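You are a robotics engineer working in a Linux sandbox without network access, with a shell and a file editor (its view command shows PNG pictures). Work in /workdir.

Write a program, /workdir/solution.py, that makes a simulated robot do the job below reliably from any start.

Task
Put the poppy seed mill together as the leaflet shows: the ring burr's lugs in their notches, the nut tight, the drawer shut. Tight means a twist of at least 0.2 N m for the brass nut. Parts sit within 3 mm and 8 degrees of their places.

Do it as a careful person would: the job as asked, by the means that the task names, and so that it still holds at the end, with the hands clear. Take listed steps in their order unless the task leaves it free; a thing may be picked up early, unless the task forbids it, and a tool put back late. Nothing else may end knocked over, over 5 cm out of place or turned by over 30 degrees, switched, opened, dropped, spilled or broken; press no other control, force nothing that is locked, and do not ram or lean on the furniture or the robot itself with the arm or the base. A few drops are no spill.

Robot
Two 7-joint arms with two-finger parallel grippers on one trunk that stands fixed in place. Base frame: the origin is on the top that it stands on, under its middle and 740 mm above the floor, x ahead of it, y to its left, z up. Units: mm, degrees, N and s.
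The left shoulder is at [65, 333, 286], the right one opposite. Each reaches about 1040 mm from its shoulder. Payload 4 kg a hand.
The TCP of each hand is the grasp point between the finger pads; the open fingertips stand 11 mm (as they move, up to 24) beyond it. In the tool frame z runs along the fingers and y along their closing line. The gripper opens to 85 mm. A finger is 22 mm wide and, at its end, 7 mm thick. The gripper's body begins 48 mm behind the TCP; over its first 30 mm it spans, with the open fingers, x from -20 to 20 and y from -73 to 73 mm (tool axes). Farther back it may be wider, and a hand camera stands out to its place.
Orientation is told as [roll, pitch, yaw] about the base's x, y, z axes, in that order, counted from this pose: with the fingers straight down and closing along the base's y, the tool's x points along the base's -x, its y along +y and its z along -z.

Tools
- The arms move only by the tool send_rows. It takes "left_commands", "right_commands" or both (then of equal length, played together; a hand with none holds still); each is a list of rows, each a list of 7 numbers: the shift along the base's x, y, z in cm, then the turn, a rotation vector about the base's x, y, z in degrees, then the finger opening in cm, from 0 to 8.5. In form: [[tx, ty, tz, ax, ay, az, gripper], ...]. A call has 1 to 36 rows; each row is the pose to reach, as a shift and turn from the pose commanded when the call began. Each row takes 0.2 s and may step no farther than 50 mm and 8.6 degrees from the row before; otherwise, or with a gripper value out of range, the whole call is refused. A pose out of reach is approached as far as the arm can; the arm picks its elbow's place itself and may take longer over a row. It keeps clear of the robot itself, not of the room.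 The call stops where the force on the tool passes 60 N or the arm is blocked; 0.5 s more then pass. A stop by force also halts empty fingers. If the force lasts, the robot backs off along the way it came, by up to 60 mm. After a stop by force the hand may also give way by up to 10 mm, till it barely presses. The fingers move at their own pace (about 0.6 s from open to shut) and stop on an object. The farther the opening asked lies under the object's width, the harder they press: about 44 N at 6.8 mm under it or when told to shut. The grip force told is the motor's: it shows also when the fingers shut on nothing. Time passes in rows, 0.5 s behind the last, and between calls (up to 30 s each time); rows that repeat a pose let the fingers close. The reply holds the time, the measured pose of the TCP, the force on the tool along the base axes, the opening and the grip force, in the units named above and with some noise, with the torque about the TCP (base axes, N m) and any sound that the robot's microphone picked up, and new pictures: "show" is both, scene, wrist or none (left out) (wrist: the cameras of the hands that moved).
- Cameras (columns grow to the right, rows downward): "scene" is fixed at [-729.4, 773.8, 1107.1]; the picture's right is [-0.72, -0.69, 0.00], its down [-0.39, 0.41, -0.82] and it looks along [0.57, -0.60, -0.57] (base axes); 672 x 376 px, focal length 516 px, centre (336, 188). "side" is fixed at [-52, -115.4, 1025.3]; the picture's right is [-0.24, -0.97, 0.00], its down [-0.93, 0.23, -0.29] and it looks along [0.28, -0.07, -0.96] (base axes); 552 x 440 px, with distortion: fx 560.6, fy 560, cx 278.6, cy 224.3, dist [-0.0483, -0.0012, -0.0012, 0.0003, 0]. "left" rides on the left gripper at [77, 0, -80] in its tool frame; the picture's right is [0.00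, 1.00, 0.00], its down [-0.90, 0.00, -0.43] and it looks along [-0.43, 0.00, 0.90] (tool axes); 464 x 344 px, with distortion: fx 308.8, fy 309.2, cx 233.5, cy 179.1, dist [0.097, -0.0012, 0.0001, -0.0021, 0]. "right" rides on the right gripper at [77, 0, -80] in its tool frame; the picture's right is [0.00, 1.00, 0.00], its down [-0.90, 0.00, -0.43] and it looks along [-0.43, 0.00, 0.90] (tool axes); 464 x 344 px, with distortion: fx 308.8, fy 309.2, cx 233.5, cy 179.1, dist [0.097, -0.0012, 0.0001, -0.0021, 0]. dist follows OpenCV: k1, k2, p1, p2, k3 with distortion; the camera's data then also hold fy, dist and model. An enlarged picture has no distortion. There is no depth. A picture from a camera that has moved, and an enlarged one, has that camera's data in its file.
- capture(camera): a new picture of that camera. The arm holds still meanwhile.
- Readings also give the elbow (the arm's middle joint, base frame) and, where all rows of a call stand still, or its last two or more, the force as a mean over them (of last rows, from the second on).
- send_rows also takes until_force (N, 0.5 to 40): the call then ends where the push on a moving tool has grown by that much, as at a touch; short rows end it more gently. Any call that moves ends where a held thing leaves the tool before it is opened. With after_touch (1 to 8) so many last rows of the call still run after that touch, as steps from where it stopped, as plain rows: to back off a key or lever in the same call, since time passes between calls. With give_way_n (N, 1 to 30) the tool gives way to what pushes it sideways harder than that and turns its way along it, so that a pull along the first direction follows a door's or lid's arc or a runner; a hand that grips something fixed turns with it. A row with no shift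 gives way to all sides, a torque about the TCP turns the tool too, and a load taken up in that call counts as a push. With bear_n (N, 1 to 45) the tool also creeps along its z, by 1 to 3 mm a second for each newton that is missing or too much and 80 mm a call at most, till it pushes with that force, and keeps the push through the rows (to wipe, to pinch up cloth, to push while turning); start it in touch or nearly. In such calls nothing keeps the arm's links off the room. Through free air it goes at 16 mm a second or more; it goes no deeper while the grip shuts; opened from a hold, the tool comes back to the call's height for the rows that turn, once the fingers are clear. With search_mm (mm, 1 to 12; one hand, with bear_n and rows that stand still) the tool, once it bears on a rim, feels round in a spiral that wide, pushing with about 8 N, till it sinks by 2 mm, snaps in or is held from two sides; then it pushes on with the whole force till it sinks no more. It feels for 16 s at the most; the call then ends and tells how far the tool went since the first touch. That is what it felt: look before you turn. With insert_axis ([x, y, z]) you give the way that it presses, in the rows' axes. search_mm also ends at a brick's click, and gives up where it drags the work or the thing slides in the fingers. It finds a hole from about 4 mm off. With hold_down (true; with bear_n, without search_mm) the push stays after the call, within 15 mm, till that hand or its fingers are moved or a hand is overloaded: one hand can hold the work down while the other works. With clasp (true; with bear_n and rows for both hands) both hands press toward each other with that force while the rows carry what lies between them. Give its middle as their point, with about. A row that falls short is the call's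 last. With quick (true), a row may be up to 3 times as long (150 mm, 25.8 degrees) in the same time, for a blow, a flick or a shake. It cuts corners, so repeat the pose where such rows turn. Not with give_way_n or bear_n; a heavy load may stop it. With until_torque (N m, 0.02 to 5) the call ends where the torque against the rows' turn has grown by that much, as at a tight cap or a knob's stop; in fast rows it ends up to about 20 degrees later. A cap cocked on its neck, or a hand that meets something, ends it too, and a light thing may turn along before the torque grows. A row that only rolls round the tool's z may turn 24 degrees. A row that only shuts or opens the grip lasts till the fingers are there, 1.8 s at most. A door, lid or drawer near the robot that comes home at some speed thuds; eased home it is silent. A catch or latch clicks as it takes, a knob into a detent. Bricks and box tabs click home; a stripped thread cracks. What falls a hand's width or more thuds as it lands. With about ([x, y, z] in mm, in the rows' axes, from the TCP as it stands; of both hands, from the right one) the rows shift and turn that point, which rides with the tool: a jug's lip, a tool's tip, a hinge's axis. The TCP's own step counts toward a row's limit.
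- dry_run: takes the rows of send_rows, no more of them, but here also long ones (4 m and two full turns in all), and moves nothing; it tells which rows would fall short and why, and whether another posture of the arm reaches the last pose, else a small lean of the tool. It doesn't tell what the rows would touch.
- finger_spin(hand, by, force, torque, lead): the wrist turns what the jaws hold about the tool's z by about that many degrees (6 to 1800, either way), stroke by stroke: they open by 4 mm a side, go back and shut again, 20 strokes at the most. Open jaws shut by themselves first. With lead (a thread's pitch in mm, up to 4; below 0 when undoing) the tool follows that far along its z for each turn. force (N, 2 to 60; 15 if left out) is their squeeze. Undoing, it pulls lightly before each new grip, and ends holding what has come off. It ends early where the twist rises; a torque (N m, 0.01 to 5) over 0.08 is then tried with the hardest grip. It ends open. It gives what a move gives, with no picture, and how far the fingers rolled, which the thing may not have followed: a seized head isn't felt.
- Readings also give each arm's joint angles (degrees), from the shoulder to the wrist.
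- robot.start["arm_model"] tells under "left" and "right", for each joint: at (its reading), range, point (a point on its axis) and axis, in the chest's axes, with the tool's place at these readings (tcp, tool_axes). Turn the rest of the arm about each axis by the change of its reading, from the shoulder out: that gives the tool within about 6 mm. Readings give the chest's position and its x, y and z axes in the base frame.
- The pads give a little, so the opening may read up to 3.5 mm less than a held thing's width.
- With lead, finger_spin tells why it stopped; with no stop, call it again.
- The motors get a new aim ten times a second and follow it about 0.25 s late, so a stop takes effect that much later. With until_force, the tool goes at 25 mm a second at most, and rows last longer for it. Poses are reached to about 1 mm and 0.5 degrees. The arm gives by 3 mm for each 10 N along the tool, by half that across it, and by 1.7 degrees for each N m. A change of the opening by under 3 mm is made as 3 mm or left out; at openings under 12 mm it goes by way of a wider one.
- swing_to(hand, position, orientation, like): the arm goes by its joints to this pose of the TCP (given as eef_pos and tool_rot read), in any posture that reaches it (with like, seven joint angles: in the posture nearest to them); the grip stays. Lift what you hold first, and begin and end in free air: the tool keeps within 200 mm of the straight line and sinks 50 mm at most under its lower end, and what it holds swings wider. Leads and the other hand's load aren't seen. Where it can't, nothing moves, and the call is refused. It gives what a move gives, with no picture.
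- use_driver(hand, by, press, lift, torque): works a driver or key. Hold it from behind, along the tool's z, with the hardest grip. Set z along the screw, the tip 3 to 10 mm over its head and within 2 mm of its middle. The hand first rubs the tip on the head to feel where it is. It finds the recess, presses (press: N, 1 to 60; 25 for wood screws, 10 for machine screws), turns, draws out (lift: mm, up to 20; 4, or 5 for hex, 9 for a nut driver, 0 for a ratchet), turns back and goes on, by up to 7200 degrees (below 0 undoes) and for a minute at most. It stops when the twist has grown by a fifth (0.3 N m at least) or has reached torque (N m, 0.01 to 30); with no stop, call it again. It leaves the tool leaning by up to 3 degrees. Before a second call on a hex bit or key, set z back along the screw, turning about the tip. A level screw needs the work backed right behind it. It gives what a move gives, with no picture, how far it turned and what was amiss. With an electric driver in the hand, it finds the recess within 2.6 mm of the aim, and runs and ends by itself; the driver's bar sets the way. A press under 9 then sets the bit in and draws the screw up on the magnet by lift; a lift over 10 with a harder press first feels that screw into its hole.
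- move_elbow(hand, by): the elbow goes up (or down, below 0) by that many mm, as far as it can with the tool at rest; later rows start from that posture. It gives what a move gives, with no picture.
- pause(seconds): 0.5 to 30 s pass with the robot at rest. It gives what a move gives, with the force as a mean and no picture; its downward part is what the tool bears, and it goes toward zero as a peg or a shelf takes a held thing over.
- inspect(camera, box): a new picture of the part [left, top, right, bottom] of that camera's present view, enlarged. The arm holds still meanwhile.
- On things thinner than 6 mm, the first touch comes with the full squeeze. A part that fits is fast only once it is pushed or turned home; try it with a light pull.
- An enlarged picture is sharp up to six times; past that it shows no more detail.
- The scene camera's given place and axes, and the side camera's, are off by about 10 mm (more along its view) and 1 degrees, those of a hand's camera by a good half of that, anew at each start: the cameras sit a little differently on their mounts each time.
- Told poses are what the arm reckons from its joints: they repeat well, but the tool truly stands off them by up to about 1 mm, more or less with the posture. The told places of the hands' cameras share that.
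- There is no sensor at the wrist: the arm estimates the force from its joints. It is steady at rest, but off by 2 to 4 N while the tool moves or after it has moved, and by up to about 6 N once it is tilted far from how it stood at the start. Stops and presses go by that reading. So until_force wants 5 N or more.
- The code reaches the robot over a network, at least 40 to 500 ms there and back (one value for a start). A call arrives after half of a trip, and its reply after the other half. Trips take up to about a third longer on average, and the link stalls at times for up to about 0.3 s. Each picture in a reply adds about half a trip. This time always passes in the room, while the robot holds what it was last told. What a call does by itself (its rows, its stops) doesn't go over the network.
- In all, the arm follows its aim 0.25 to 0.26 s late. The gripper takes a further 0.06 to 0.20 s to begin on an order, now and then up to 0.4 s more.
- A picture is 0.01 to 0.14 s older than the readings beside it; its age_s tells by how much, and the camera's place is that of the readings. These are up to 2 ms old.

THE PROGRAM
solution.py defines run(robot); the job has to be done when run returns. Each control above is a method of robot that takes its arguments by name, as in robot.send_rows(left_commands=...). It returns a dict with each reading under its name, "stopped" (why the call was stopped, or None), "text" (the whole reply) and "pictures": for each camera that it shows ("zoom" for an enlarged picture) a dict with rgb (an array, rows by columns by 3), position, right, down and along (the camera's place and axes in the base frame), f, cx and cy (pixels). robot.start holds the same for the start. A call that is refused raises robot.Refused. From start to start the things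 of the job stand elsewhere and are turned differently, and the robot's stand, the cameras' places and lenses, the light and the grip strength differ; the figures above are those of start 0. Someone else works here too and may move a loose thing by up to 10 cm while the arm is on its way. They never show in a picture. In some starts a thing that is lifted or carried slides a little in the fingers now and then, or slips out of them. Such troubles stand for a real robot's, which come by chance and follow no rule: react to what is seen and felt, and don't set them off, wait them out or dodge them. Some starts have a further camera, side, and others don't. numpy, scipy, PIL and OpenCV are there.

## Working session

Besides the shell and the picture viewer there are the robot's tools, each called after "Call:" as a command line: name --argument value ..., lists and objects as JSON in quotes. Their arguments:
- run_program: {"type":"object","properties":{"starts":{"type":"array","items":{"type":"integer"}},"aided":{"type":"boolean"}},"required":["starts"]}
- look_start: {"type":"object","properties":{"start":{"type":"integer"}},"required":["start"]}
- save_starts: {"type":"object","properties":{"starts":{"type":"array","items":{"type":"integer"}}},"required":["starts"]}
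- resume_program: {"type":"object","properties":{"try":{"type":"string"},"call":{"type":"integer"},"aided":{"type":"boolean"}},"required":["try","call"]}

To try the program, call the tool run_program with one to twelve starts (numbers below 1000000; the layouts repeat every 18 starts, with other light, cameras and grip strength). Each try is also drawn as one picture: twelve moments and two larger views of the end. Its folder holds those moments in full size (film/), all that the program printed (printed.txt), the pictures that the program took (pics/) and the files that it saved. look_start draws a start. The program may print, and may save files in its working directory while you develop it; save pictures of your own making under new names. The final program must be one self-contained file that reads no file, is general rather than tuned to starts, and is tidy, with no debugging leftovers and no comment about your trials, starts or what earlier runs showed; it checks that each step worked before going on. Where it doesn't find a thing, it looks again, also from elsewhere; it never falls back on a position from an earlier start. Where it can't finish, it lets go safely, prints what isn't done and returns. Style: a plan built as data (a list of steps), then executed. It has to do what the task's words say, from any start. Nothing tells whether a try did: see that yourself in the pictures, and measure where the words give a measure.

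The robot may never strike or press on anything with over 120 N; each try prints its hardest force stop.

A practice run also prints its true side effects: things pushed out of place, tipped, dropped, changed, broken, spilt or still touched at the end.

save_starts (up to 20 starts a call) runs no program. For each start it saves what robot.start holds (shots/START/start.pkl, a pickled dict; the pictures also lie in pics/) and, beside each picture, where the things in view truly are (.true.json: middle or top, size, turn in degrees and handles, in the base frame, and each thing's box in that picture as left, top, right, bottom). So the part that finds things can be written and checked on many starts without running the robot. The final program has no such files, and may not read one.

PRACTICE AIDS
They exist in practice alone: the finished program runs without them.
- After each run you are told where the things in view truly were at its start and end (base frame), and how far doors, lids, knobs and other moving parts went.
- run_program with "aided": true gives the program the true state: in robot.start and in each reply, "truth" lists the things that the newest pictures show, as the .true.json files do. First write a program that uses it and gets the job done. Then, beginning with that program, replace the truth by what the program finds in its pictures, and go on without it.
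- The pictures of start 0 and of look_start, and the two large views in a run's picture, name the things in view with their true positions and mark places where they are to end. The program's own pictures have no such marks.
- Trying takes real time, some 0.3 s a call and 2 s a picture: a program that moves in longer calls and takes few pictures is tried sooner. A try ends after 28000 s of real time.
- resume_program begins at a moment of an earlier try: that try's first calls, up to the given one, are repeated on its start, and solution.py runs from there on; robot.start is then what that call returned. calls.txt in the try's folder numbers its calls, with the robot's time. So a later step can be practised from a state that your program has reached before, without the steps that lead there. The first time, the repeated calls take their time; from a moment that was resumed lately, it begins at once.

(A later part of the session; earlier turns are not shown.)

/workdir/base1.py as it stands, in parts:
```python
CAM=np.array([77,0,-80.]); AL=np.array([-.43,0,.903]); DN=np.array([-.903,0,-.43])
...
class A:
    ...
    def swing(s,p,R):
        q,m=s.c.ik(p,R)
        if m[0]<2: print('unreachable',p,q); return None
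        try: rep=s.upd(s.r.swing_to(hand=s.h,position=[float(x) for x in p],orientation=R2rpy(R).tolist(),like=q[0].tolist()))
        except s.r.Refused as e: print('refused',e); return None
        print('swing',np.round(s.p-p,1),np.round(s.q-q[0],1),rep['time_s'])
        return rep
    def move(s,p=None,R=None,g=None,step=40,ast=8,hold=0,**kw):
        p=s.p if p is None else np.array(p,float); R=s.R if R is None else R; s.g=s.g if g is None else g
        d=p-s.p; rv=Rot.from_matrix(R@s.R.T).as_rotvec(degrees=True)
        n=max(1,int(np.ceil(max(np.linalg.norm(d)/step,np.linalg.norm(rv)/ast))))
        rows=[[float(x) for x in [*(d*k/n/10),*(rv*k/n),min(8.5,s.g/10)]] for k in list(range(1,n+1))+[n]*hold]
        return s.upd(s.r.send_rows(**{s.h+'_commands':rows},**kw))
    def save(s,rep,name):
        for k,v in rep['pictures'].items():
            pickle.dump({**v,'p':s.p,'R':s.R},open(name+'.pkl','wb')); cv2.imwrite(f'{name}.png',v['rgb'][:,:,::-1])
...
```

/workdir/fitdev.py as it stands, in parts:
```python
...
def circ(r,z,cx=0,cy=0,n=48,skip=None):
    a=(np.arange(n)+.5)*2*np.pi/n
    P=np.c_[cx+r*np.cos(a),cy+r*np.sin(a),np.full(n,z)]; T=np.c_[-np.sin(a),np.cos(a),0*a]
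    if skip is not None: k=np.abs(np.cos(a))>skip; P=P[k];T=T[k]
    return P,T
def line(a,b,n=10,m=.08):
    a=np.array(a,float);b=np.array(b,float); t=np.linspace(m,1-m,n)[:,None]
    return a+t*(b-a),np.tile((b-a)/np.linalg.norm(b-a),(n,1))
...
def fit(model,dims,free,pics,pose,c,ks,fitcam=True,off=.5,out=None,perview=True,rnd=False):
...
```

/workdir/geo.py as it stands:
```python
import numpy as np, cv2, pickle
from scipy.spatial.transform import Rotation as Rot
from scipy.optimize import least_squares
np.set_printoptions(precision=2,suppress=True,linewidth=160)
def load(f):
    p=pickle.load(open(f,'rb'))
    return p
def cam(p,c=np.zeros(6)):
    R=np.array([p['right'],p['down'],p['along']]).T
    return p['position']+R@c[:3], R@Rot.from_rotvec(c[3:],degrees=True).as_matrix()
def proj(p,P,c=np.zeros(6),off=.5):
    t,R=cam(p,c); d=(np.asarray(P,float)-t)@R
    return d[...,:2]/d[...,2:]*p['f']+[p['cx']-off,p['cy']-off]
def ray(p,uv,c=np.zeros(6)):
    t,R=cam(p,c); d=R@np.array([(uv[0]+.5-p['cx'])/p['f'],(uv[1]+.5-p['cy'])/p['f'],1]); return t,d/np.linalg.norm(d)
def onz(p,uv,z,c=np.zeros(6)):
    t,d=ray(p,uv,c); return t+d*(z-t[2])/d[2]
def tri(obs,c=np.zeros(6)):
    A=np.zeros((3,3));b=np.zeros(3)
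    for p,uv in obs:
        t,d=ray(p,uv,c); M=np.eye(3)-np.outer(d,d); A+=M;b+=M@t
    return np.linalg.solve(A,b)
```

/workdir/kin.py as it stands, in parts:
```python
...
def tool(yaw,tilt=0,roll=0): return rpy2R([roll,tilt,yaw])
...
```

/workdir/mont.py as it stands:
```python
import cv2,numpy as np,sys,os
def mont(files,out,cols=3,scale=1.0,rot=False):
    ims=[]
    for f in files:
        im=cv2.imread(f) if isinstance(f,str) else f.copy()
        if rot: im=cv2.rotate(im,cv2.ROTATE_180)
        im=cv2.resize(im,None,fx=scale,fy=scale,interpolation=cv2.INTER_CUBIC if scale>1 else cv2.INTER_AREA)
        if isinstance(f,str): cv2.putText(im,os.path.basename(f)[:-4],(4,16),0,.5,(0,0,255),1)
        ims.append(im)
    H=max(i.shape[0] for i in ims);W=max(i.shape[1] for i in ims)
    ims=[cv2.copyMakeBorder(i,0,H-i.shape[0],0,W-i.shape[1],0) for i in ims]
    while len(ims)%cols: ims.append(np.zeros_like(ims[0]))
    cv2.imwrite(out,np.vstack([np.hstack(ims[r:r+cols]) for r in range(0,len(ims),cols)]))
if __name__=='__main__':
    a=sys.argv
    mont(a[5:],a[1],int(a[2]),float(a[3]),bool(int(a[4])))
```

```bash
cd /workdir; d=runs/006_start7; grep -v -e '^swing' -e '^    \[' $d/printed.txt | cut -c1-150 | head -8; python3 mont.py v/a.png 4 1.0 0 $d/op?.png $d/post?.png $d/g?.png
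```

```text
unreachable [ 312.62918308 -272.32112777  164.32424958] [[-24.13421934   6.37358939   0.         143.47015966 -49.41561457
   41.18279478 -49.70952617]]
touch 0 80.5 [300.5, -0.2, 23.8] [0.1, -0.1, -179.8] F [0.3, 0.1, 3.5] T [-0.02, 0.32, 0.02] w 0.0 18.1 stopped in row 10 (left hand): the force on th
 81.5 [300.5, -0.2, 23.8] [0.1, -0.1, -179.8] F [0.3, 0.0, 3.3] T [-0.02, 0.32, 0.03] w 0.0 18.2 
touch 25 87.5 [300.1, -0.1, 23.9] [0.1, -0.1, -179.8] F [0.6, 1.7, 3.9] T [-0.19, 0.28, 0.14] w 24.8 0.3 stopped in row 10 (left hand): the force on t
 88.5 [300.2, -0.2, 23.9] [0.2, -0.1, -179.8] F [0.7, 1.8, 3.6] T [-0.2, 0.28, 0.14] w 24.8 0.1 
touch 45 94.6 [300.2, 0.1, 21.8] [0.1, 0.0, -179.8] F [1.2, -0.6, 3.4] T [0.14, 0.33, 0.08] w 45.2 0.3 stopped in row 11 (left hand): the force on the
 95.7 [300.2, 0.0, 21.8] [0.2, 0.0, -179.8] F [1.2, -0.8, 3.1] T [0.14, 0.33, 0.08] w 45.2 0.1 
```

View /workdir/v/a.png

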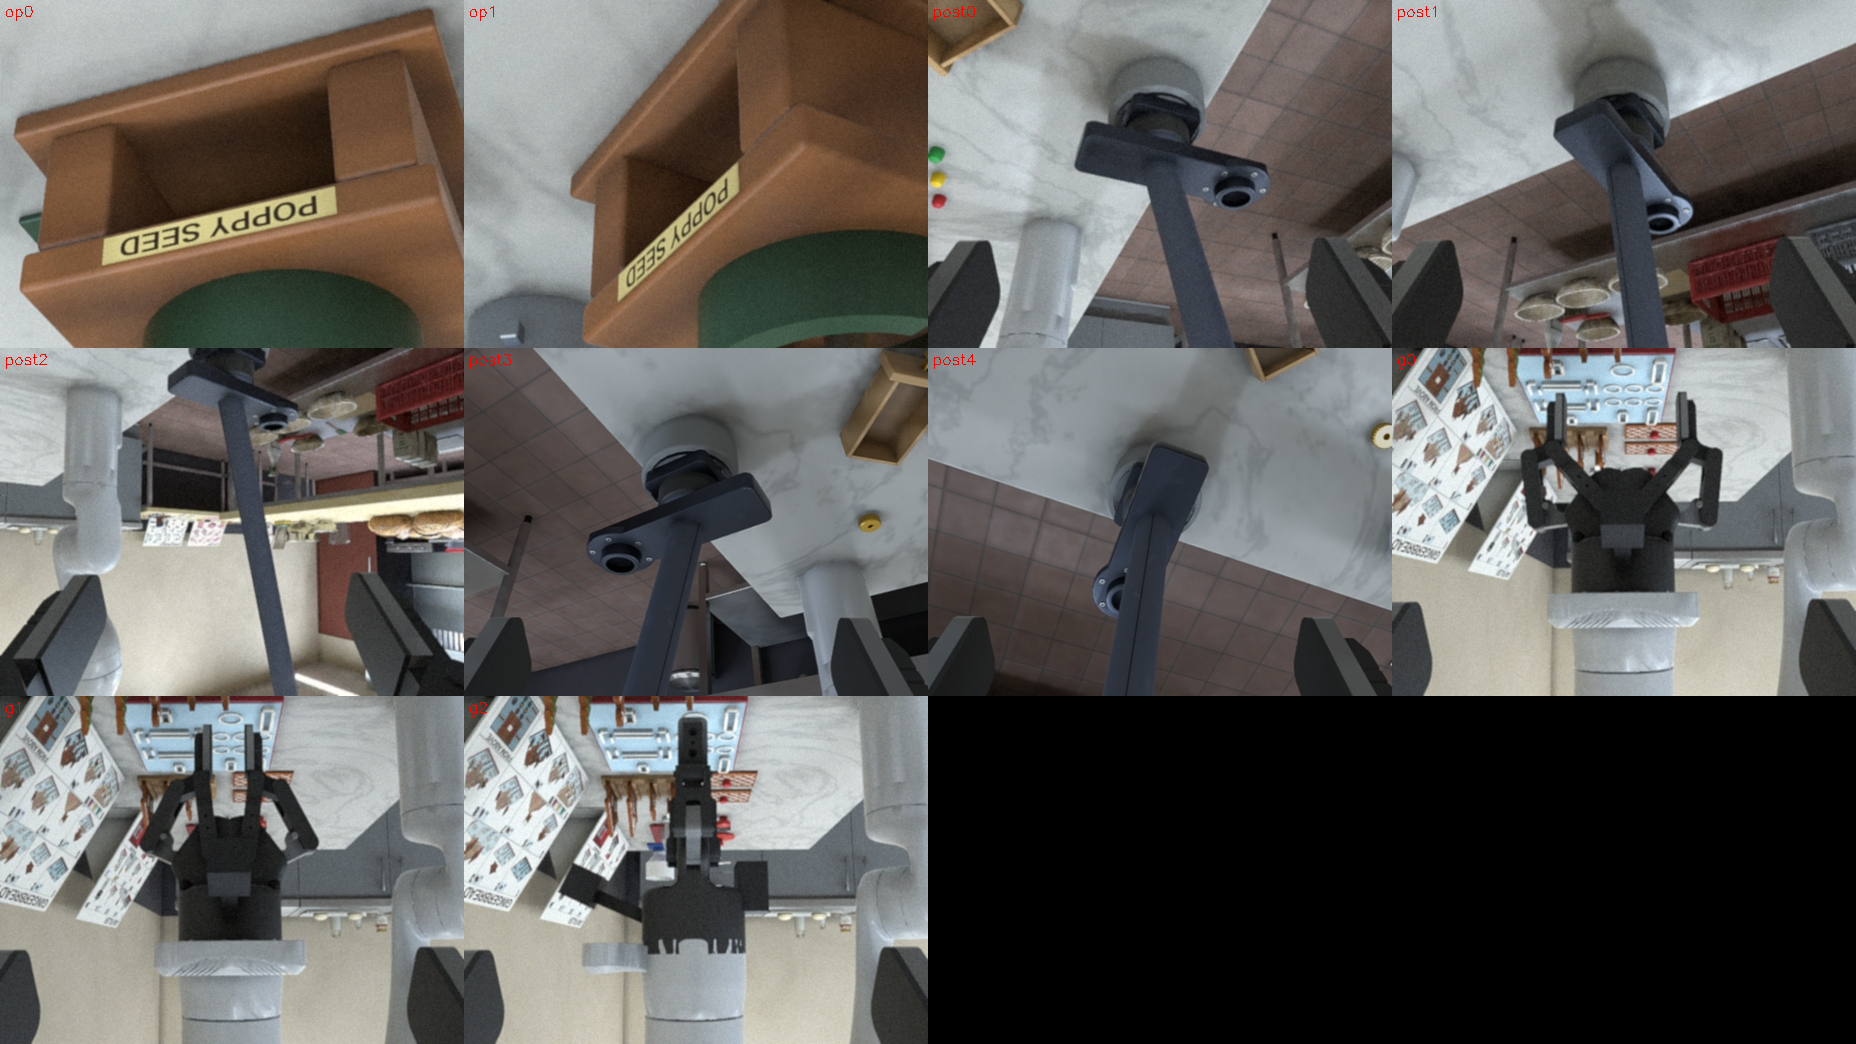

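```bash
cd /workdir; cat > /tmp/f3.py <<'E'
import sys,glob; sys.path.insert(0,'/workdir')
from fitdev import *
from kin import tool
d='runs/006_start7/'
cr=np.array([1.87,4.51,6.32,-0.37,0.13,0.38]); cl=np.array([4.41,-2.15,-5.27,-0.03,-0.07,-0.07])
P={n:load(d+n+'.pkl') for n in 'op0 op1 post0 post1 post2 post3 post4 g0 g1 g2'.split()}
def T(o):
    A=np.zeros((3,3));b=np.zeros(3)
    for n,uv in o.items():
        t,dd=ray(P[n],uv,cl if n in('post3','post4') else cr); M=np.eye(3)-np.outer(dd,dd); A+=M;b+=M@t
    return np.linalg.solve(A,b)
print('plat front -y',T({'post0':(157,131),'post1':(211,103),'post3':(308,166),'post4':(281,112)}))
print('plat front +y',T({'post0':(146,164),'post1':(162,133),'post3':(289,132),'post4':(224,96)}))
print('hub',T({'post0':(308,194),'post1':(272,218),'post3':(157,213)}))
print('pole foot',T({'post0':(236,172),'post1':(237,175),'post3':(220,182),'post2':(232,58)}))
def onplane(n,uv,ax,val,c=cr):
    t,dd=ray(P[n],uv,c); return t+dd*(val-t[ax])/dd[ax]
print('pole',[onplane('post2',u,1,0) for u in [(219,58),(243,58),(270,345),(295,345)]])
print('base',[onz(P['post0'],u,0,cr) for u in [(190,70),(230,57),(270,72)]],[onplane('post0',u,1,0) for u in [(183,100),(275,110)]])
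print('armbase',[onz(P['post0'],u,0,cr) for u in [(100,225),(150,228)]])
for n,yaw,pts in [('g0',90,[(165,45),(156,47),(155,80),(135,100),(131,125),(135,175),(150,182),(178,190),(180,240),(232,120),(156,248),(156,278),(183,300),(210,178)]),('g1',90,[(212,30),(203,30),(195,38),(194,70),(170,88),(141,148),(150,160),(232,120)]),('g2',180,[(214,22),(243,22),(211,72),(246,72),(205,105),(250,105),(202,170),(258,170),(180,195),(281,195),(304,166),(304,214),(272,166),(108,173),(96,198),(124,212),(137,185),(118,248),(118,275),(182,300),(281,300)])]:
    print(n,[((onplane(n,u,1,60)-[330,60,200])@tool(yaw)).round(0).astype(int).tolist() for u in pts])
def mill(D,eye):
    g=type('o',(),D)
    E=[circ(37,79.5,skip=.2),circ(37,58)]+[line((-g.f,s*g.w,g.z0),(-g.f,s*g.w,g.z1),8) for s in(-1,1)]+[line((-g.f,s*g.W,g.z0),(-g.f,s*g.W,g.z1),8) for s in(-1,1)]+[line((-g.f,s*g.w,g.z0),(-g.f,s*g.W,g.z0),6) for s in(-1,1)]+[line((-g.f,s*g.w,g.z0),(-g.f+25,s*g.w,g.z0),6) for s in(-1,1)]
    E+=[line((-g.a,-50,g.z0),(-g.a,50,g.z0)),line((-g.b,-50,0),(-g.b,50,0))]
    E+=[line((-g.lx,-g.lw,z),(-g.lx,g.lw,z)) for z in(g.l0,g.l1)]+[line((-g.lx,s*g.lw,g.l0),(-g.lx,s*g.lw,g.l1),4) for s in(-1,1)]
    return E,[('b',-52,52,-52,52,50,58),('b',-47,47,g.w,g.W,0,50),('b',-47,47,-g.W,-g.w,0,50),('t',28.5,37,58,79.5)]
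M=np.array([419.05,-145.26,0])
for nm,o in {'postbot in +y':{'op0':(329,66)},'postbot in -y':{'op0':(113,127),'op1':(160,157)},'lab -y low':{'op0':(103,238),'op1':(153,275)},'lab +y low':{'op0':(336,186),'op1':(275,164)},'lab +y top':{'op0':(336,213),'op1':(275,195)},'post -y out':{'op0':(53,139),'op1':(134,178)}}.items():
    print(nm,T(o)-M if len(o)>1 else onplane('op0',o['op0'],0,M[0]-47)-M)
D=dict(f=47,w=30.3,W=47,z0=8,z1=40,a=51.5,b=52,lx=47.3,lw=28,l0=41,l1=50)
fit(mill,D,list(D),[P['op0'],P['op1']],[419.05,-145.26,0.04],cr,[2,1.5,1,.7],False,out=('v/a.png',[0,1]))
E
python3 /tmp/f3.py
```

```text
plat front -y [ 72.36 -25.22  99.63]
plat front +y [ 70.96  24.66 100.08]
hub [-81.2   -2.69 112.31]
pole foot [ -7.64  -1.2  107.55]
pole [array([ 13.11,   0.  , 119.08]), array([-25.27,   0.  , 108.56]), array([-66.3 ,   0.  , 467.93]), array([-114.8 ,    0.  ,  481.34])]
base [array([ 46.11, -17.06,   0.  ]), array([ 13.59, -45.28,   0.  ]), array([-30.65, -42.1 ,  -0.  ])] [array([46.96,  0.  , 27.18]), array([-55.24,   0.  ,   3.87])]
armbase [array([ 95.8 , 306.81,   0.  ]), array([ 22.48, 289.99,   0.  ])]
g0 [[0, -46, 12], [0, -53, 10], [0, -53, -15], [0, -68, -31], [0, -70, -50], [0, -67, -87], [0, -56, -92], [0, -35, -98], [0, -34, -134], [0, 4, -47], [0, -51, -139], [0, -50, -160], [0, -31, -175], [0, -12, -90]]
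g1 [[0, -11, 24], [0, -17, 24], [0, -23, 17], [0, -24, -8], [0, -42, -22], [0, -63, -67], [0, -56, -76], [0, 4, -47]]
g2 [[9, 0, 30], [-13, 0, 30], [11, 0, -10], [-15, 0, -10], [16, 0, -35], [-17, 0, -35], [18, 0, -84], [-22, 0, -84], [34, 0, -102], [-39, 0, -103], [-56, 0, -82], [-55, 0, -116], [-33, 0, -81], [86, 0, -85], [94, 0, -103], [74, 0, -114], [65, 0, -94], [77, 0, -139], [77, 0, -158], [32, 0, -175], [-37, 0, -176]]
postbot in +y [-47.    30.33   5.94]
postbot in -y [-49.12 -29.13   9.79]
lab -y low [-50.24 -28.63  47.4 ]
lab +y low [-49.86  30.16  47.68]
lab +y top [-49.84  29.64  55.39]
post -y out [-47.93 -47.93   6.28]
pose [ 417.28 -144.15    0.29] cam [ 1.87  4.51  6.32 -0.37  0.13  0.38] med 0.116
{'f': 47.42, 'w': 29.09, 'W': 48.52, 'z0': 8.42, 'z1': 40.0, 'a': 50.51, 'b': 50.47, 'lx': 43.19, 'lw': 28.07, 'l0': 40.27, 'l1': 49.99}
[[-0.03, -0.11, -0.03], [0.03, 0.11, -0.14]]
```

View /workdir/v/a.png

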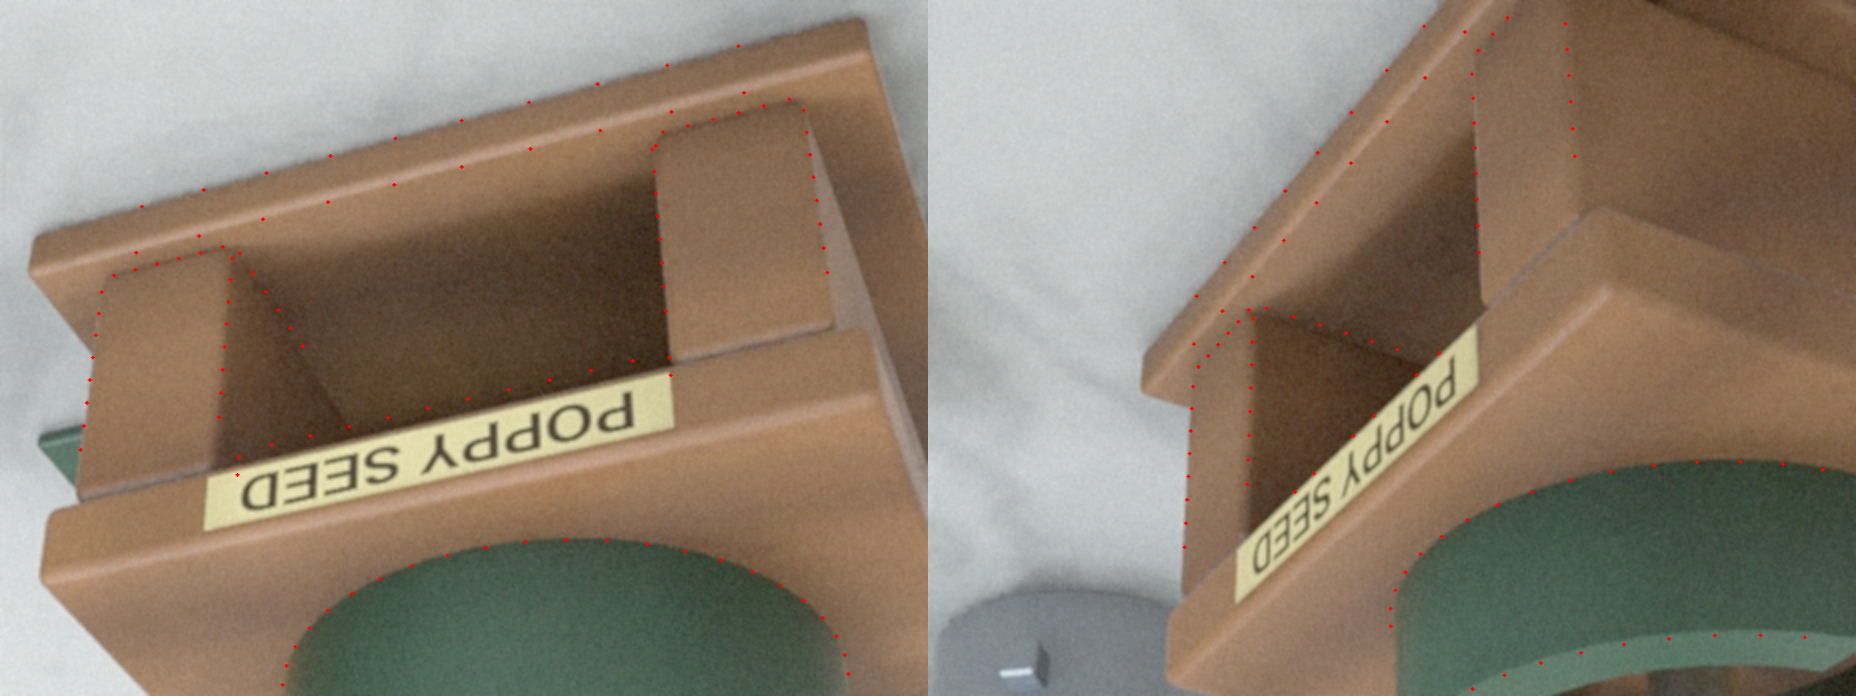

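```bash
cd /workdir
cat kin.py base1.py > solution.py; cat >> solution.py <<'E'
def run(robot):
    import io,contextlib
    with contextlib.redirect_stdout(io.StringIO()):
        L=A(robot,'left'); R=A(robot,'right')
        for a,y in((R,-380),(L,0)):
            T=tool(180,25); a.move(a.p+[0,0,420-a.p[2]]); a.swing(np.array([300,y,520])-T@CAM,T)
        for a in (R,L):
            for k,(u,v) in enumerate([(0,0),(1,0),(0,1),(1,1)]):
                a.save(robot.inspect(camera=a.h,box=[u*226,v*167,u*226+238,v*167+177]),f'{a.h}{k}')
    print(R.p,L.p)
E
```

```text
(no output)
```

Call:
run_program --starts '[0,3,4,5,11,13]'

```text
start 0: the program ran to its end; ended at 29 s after 12 calls; force stops 0; side effects: none; picture: runs/007_start0/film.png
truly, at the start (base frame, mm): thrust washer middle [379.0, -335.0, 4.0], turned -123.0 degrees; cone burr middle [280.0, -238.0, 13.0], turned -98.0 degrees; ring burr middle [193.0, -147.0, 17.0], turned -103.0 degrees; brass funnel middle [252.0, 70.0, 20.0], turned 27.0 degrees; crank middle [192.0, -341.0, 21.0], turned -68.0 degrees; seed drawer middle [126.0, 41.0, 19.0], turned -173.0 degrees; brass nut middle [221.0, -59.0, 7.0], turned 55.0 degrees; leaflet middle [537.0, -134.0, 133.0], turned -90.0 degrees; sugar snowman middle [310.0, 175.0, 24.0], turned -90.0 degrees; gingerbread tree middle [360.0, 265.0, 50.0], turned -90.0 degrees; gingerbread tree middle [402.0, 265.0, 50.0], turned -90.0 degrees; gingerbread man middle [318.0, 265.0, 44.0], turned -90.0 degrees
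truly, at the end (base frame, mm): thrust washer middle [379.0, -335.0, 4.0], turned -123.0 degrees; cone burr middle [280.0, -238.0, 13.0], turned -98.0 degrees; ring burr middle [193.0, -147.0, 17.0], turned -103.0 degrees; brass funnel middle [252.0, 70.0, 20.0], turned 27.0 degrees; crank middle [192.0, -341.0, 21.0], turned -68.0 degrees; seed drawer middle [126.0, 41.0, 19.0], turned -173.0 degrees; brass nut middle [221.0, -59.0, 7.0], turned 55.0 degrees; sugar snowman middle [310.0, 175.0, 24.0], turned -90.0 degrees; leaflet middle [537.0, -134.0, 133.0], turned -90.0 degrees
[ 263.8 -379.9  414.7] [ 2.643e+02 -2.000e-01  4.146e+02]

start 3: the program ran to its end; ended at 29 s after 12 calls; force stops 0; side effects: none; picture: runs/007_start3/film.png
truly, at the start (base frame, mm): thrust washer middle [160.0, -401.0, 4.0], turned 147.0 degrees; cone burr middle [381.0, -421.0, 13.0], turned 156.0 degrees; ring burr middle [425.0, -338.0, 17.0], turned 103.0 degrees; brass funnel middle [388.0, -18.0, 20.0], turned -112.0 degrees; crank middle [230.0, -243.0, 21.0], turned -12.0 degrees; seed drawer middle [225.0, -13.0, 19.0], turned -120.0 degrees; brass nut middle [214.0, -326.0, 7.0], turned 131.0 degrees; leaflet middle [581.0, -223.0, 133.0], turned -88.0 degrees; sugar snowman middle [360.0, 125.0, 24.0], turned -90.0 degrees; gingerbread tree middle [452.0, 215.0, 50.0], turned -90.0 degrees; gingerbread tree middle [410.0, 215.0, 50.0], turned -90.0 degrees; gingerbread man middle [368.0, 215.0, 44.0], turned -90.0 degrees; gingerbread fence middle [326.0, 215.0, 29.0], turned -90.0 degrees; biscuit rack middle [368.0, 215.0, 10.0], turned -90.0 degrees; green gumdrop middle [225.0, 126.0, 9.0], turned -90.0 degrees
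truly, at the end (base frame, mm): thrust washer middle [160.0, -401.0, 4.0], turned 147.0 degrees; cone burr middle [381.0, -421.0, 13.0], turned 156.0 degrees; ring burr middle [425.0, -338.0, 17.0], turned 103.0 degrees; brass funnel middle [388.0, -18.0, 20.0], turned -112.0 degrees; crank middle [230.0, -243.0, 21.0], turned -12.0 degrees; seed drawer middle [225.0, -13.0, 19.0], turned -120.0 degrees; brass nut middle [214.0, -326.0, 7.0], turned 131.0 degrees; sugar snowman middle [360.0, 125.0, 24.0], turned -90.0 degrees; green gumdrop middle [225.0, 126.0, 9.0], turned -90.0 degrees; green gumdrop middle [175.0, 126.0, 9.0], turned -90.0 degrees; gingerbread man middle [368.0, 215.0, 44.0], turned -90.0 degrees; gingerbread fence middle [284.0, 215.0, 29.0], turned -90.0 degrees; yellow gumdrop middle [225.0, 178.0, 9.0], turned -90.0 degrees; gingerbread fence middle [326.0, 215.0, 29.0], turned -90.0 degrees
[ 264.  -380.1  414.6] [2.639e+02 2.000e-01 4.146e+02]

start 4: the program ran to its end; ended at 31 s after 12 calls; force stops 0; side effects: none; picture: runs/007_start4/film.png
truly, at the start (base frame, mm): thrust washer middle [205.0, -295.0, 4.0], turned -94.0 degrees; cone burr middle [214.0, -231.0, 13.0], turned 33.0 degrees; ring burr middle [345.0, -289.0, 17.0], turned 102.0 degrees; brass funnel middle [316.0, 23.0, 20.0], turned 62.0 degrees; crank middle [26.0, -121.0, 21.0], turned 139.0 degrees; seed drawer middle [123.0, 47.0, 19.0], turned -20.0 degrees; brass nut middle [193.0, -343.0, 7.0], turned 73.0 degrees; leaflet middle [532.0, -163.0, 133.0], turned -91.0 degrees; gingerbread tree middle [402.0, 265.0, 50.0], turned -90.0 degrees; sugar snowman middle [310.0, 175.0, 24.0], turned -90.0 degrees; gingerbread tree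 middle [360.0, 265.0, 50.0], turned -90.0 degrees
truly, at the end (base frame, mm): thrust washer middle [205.0, -295.0, 4.0], turned -94.0 degrees; cone burr middle [214.0, -231.0, 13.0], turned 33.0 degrees; ring burr middle [345.0, -289.0, 17.0], turned 102.0 degrees; brass funnel middle [316.0, 23.0, 20.0], turned 62.0 degrees; crank middle [26.0, -121.0, 21.0], turned 139.0 degrees; seed drawer middle [123.0, 47.0, 19.0], turned -20.0 degrees; brass nut middle [193.0, -343.0, 7.0], turned 73.0 degrees; sugar snowman middle [310.0, 175.0, 24.0], turned -90.0 degrees
[ 264.3 -379.8  414.8] [ 2.644e+02 -4.000e-01  4.149e+02]

start 5: the program ran to its end; ended at 25 s after 12 calls; force stops 0; side effects: none; picture: runs/007_start5/film.png
truly, at the start (base frame, mm): thrust washer middle [361.0, -215.0, 4.0], turned 128.0 degrees; cone burr middle [282.0, -344.0, 13.0], turned 54.0 degrees; ring burr middle [175.0, -310.0, 17.0], turned -162.0 degrees; brass funnel middle [316.0, 83.0, 20.0], turned -90.0 degrees; crank middle [447.0, -303.0, 21.0], turned -138.0 degrees; seed drawer middle [161.0, -63.0, 19.0], turned -161.0 degrees; brass nut middle [495.0, -177.0, 7.0], turned 133.0 degrees; leaflet middle [630.0, -69.0, 133.0], turned -91.0 degrees; sugar snowman middle [410.0, 175.0, 24.0], turned -90.0 degrees
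truly, at the end (base frame, mm): thrust washer middle [361.0, -215.0, 4.0], turned 128.0 degrees; cone burr middle [282.0, -344.0, 13.0], turned 54.0 degrees; ring burr middle [175.0, -310.0, 17.0], turned -162.0 degrees; brass funnel middle [316.0, 83.0, 20.0], turned -90.0 degrees; crank middle [447.0, -303.0, 21.0], turned -138.0 degrees; seed drawer middle [161.0, -63.0, 19.0], turned -161.0 degrees; brass nut middle [495.0, -177.0, 7.0], turned 133.0 degrees; green gumdrop middle [275.0, 176.0, 9.0], turned -90.0 degrees; green gumdrop middle [225.0, 176.0, 9.0], turned -90.0 degrees
[ 263.9 -380.   414.9] [ 2.645e+02 -1.000e-01  4.146e+02]

start 11: the program ran to its end; ended at 24 s after 12 calls; force stops 0; side effects: none; picture: runs/007_start11/film.png
truly, at the start (base frame, mm): thrust washer middle [124.0, -605.0, 4.0], turned -170.0 degrees; cone burr middle [343.0, -355.0, 13.0], turned -73.0 degrees; ring burr middle [258.0, -641.0, 17.0], turned 60.0 degrees; brass funnel middle [417.0, -244.0, 20.0], turned -140.0 degrees; crank middle [229.0, -534.0, 21.0], turned 149.0 degrees; seed drawer middle [199.0, -291.0, 19.0], turned 143.0 degrees; brass nut middle [295.0, -424.0, 7.0], turned -19.0 degrees; gingerbread tree middle [460.0, -35.0, 50.0], turned -90.0 degrees; gingerbread tree middle [502.0, -35.0, 50.0], turned -90.0 degrees; gingerbread man middle [418.0, -35.0, 44.0], turned -90.0 degrees; gingerbread fence middle [376.0, -35.0, 29.0], turned -90.0 degrees; biscuit rack middle [418.0, -35.0, 10.0], turned -90.0 degrees; gingerbread fence middle [334.0, -35.0, 29.0], turned -90.0 degrees; leaflet middle [634.0, 165.0, 133.0], turned -90.0 degrees; sugar snowman middle [410.0, -125.0, 24.0], turned -90.0 degrees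; red gumdrop middle [275.0, -20.0, 9.0], turned -90.0 degrees
truly, at the end (base frame, mm): thrust washer middle [124.0, -605.0, 4.0], turned -170.0 degrees; cone burr middle [343.0, -355.0, 13.0], turned -73.0 degrees; ring burr middle [258.0, -641.0, 17.0], turned 60.0 degrees; brass funnel middle [417.0, -244.0, 20.0], turned -140.0 degrees; crank middle [229.0, -534.0, 21.0], turned 149.0 degrees; seed drawer middle [199.0, -291.0, 19.0], turned 143.0 degrees; brass nut middle [295.0, -424.0, 7.0], turned -19.0 degrees; gingerbread fence middle [334.0, -35.0, 29.0], turned -90.0 degrees; gingerbread man middle [418.0, -35.0, 44.0], turned -90.0 degrees; gingerbread fence middle [376.0, -35.0, 29.0], turned -90.0 degrees; red gumdrop middle [275.0, -20.0, 9.0], turned -90.0 degrees; red gumdrop middle [225.0, -20.0, 9.0], turned -90.0 degrees; yellow gumdrop middle [275.0, -72.0, 9.0], turned -90.0 degrees; yellow gumdrop middle [225.0, -72.0, 9.0], turned -90.0 degrees; gingerbread tree middle [460.0, -35.0, 50.0], turned -90.0 degrees; green gumdrop middle [275.0, -124.0, 9.0], turned -90.0 degrees
[ 264.1 -380.4  415.1] [263.4  -0.  415.3]

start 13: the program ran to its end; ended at 29 s after 12 calls; force stops 0; side effects: none; picture: runs/007_start13/film.png
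truly, at the start (base frame, mm): thrust washer middle [461.0, -153.0, 4.0], turned -20.0 degrees; cone burr middle [480.0, -469.0, 13.0], turned -49.0 degrees; ring burr middle [343.0, -359.0, 17.0], turned 33.0 degrees; brass funnel middle [450.0, -57.0, 20.0], turned 72.0 degrees; crank middle [140.0, -213.0, 21.0], turned -78.0 degrees; seed drawer middle [322.0, -209.0, 19.0], turned 170.0 degrees; brass nut middle [485.0, -380.0, 7.0], turned 153.0 degrees; sugar snowman middle [410.0, 75.0, 24.0], turned -90.0 degrees; leaflet middle [634.0, -232.0, 133.0], turned -91.0 degrees; gingerbread tree middle [460.0, 165.0, 50.0], turned -90.0 degrees; gingerbread tree middle [502.0, 165.0, 50.0], turned -90.0 degrees; gingerbread man middle [418.0, 165.0, 44.0], turned -90.0 degrees; gingerbread fence middle [376.0, 165.0, 29.0], turned -90.0 degrees; gingerbread fence middle [334.0, 165.0, 29.0], turned -90.0 degrees; biscuit rack middle [418.0, 165.0, 10.0], turned -90.0 degrees
truly, at the end (base frame, mm): thrust washer middle [461.0, -153.0, 4.0], turned -20.0 degrees; cone burr middle [480.0, -469.0, 13.0], turned -49.0 degrees; ring burr middle [343.0, -359.0, 17.0], turned 33.0 degrees; brass funnel middle [450.0, -57.0, 20.0], turned 72.0 degrees; crank middle [140.0, -213.0, 21.0], turned -78.0 degrees; seed drawer middle [322.0, -209.0, 19.0], turned 170.0 degrees; brass nut middle [485.0, -380.0, 7.0], turned 153.0 degrees; green gumdrop middle [275.0, 76.0, 9.0], turned -90.0 degrees; green gumdrop middle [225.0, 76.0, 9.0], turned -90.0 degrees; yellow gumdrop middle [275.0, 128.0, 9.0], turned -90.0 degrees; gingerbread fence middle [334.0, 165.0, 29.0], turned -90.0 degrees; yellow gumdrop middle [225.0, 128.0, 9.0], turned -90.0 degrees; sugar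 snowman middle [410.0, 75.0, 24.0], turned -90.0 degrees; gingerbread man middle [418.0, 165.0, 44.0], turned -90.0 degrees; gingerbread fence middle [376.0, 165.0, 29.0], turned -90.0 degrees; red gumdrop middle [275.0, 180.0, 9.0], turned -90.0 degrees
[ 263.9 -380.4  414.7] [ 2.641e+02 -2.000e-01  4.151e+02]
```

```bash
cd /workdir; cat > /tmp/s1.py <<'E'
import sys; sys.path.insert(0,'/workdir')
from geo import *
from mont import mont
ims=[]
for s in (0,4,11):
  for h in('right','left'):
    T=[load(f'runs/007_start{s}/{h}{k}.pkl') for k in range(4)]
    out=np.zeros((700,940,3),np.uint8); f=618
    for t in T:
        if s==0 and h=='right': print(t['f'],t['cx'],t['cy'],t['rgb'].shape)
        k=f/t['f']; M=np.array([[k,0,470-.5-k*(t['cx']-.5)],[0,k,360-.5-k*(t['cy']-.5)]])
        cv2.warpAffine(t['rgb'],M,(940,700),out,cv2.INTER_LINEAR,cv2.BORDER_TRANSPARENT)
    ims.append(out[:,:,::-1])
mont(ims,'v/a.png',2,.85)
E
python3 /tmp/s1.py
```

```text
626.5 451.9 352.0 (348, 464, 3)
626.5 15.8 352.0 (348, 464, 3)
622.7 450.6 24.3 (348, 464, 3)
622.9 17.0 24.3 (348, 464, 3)
```

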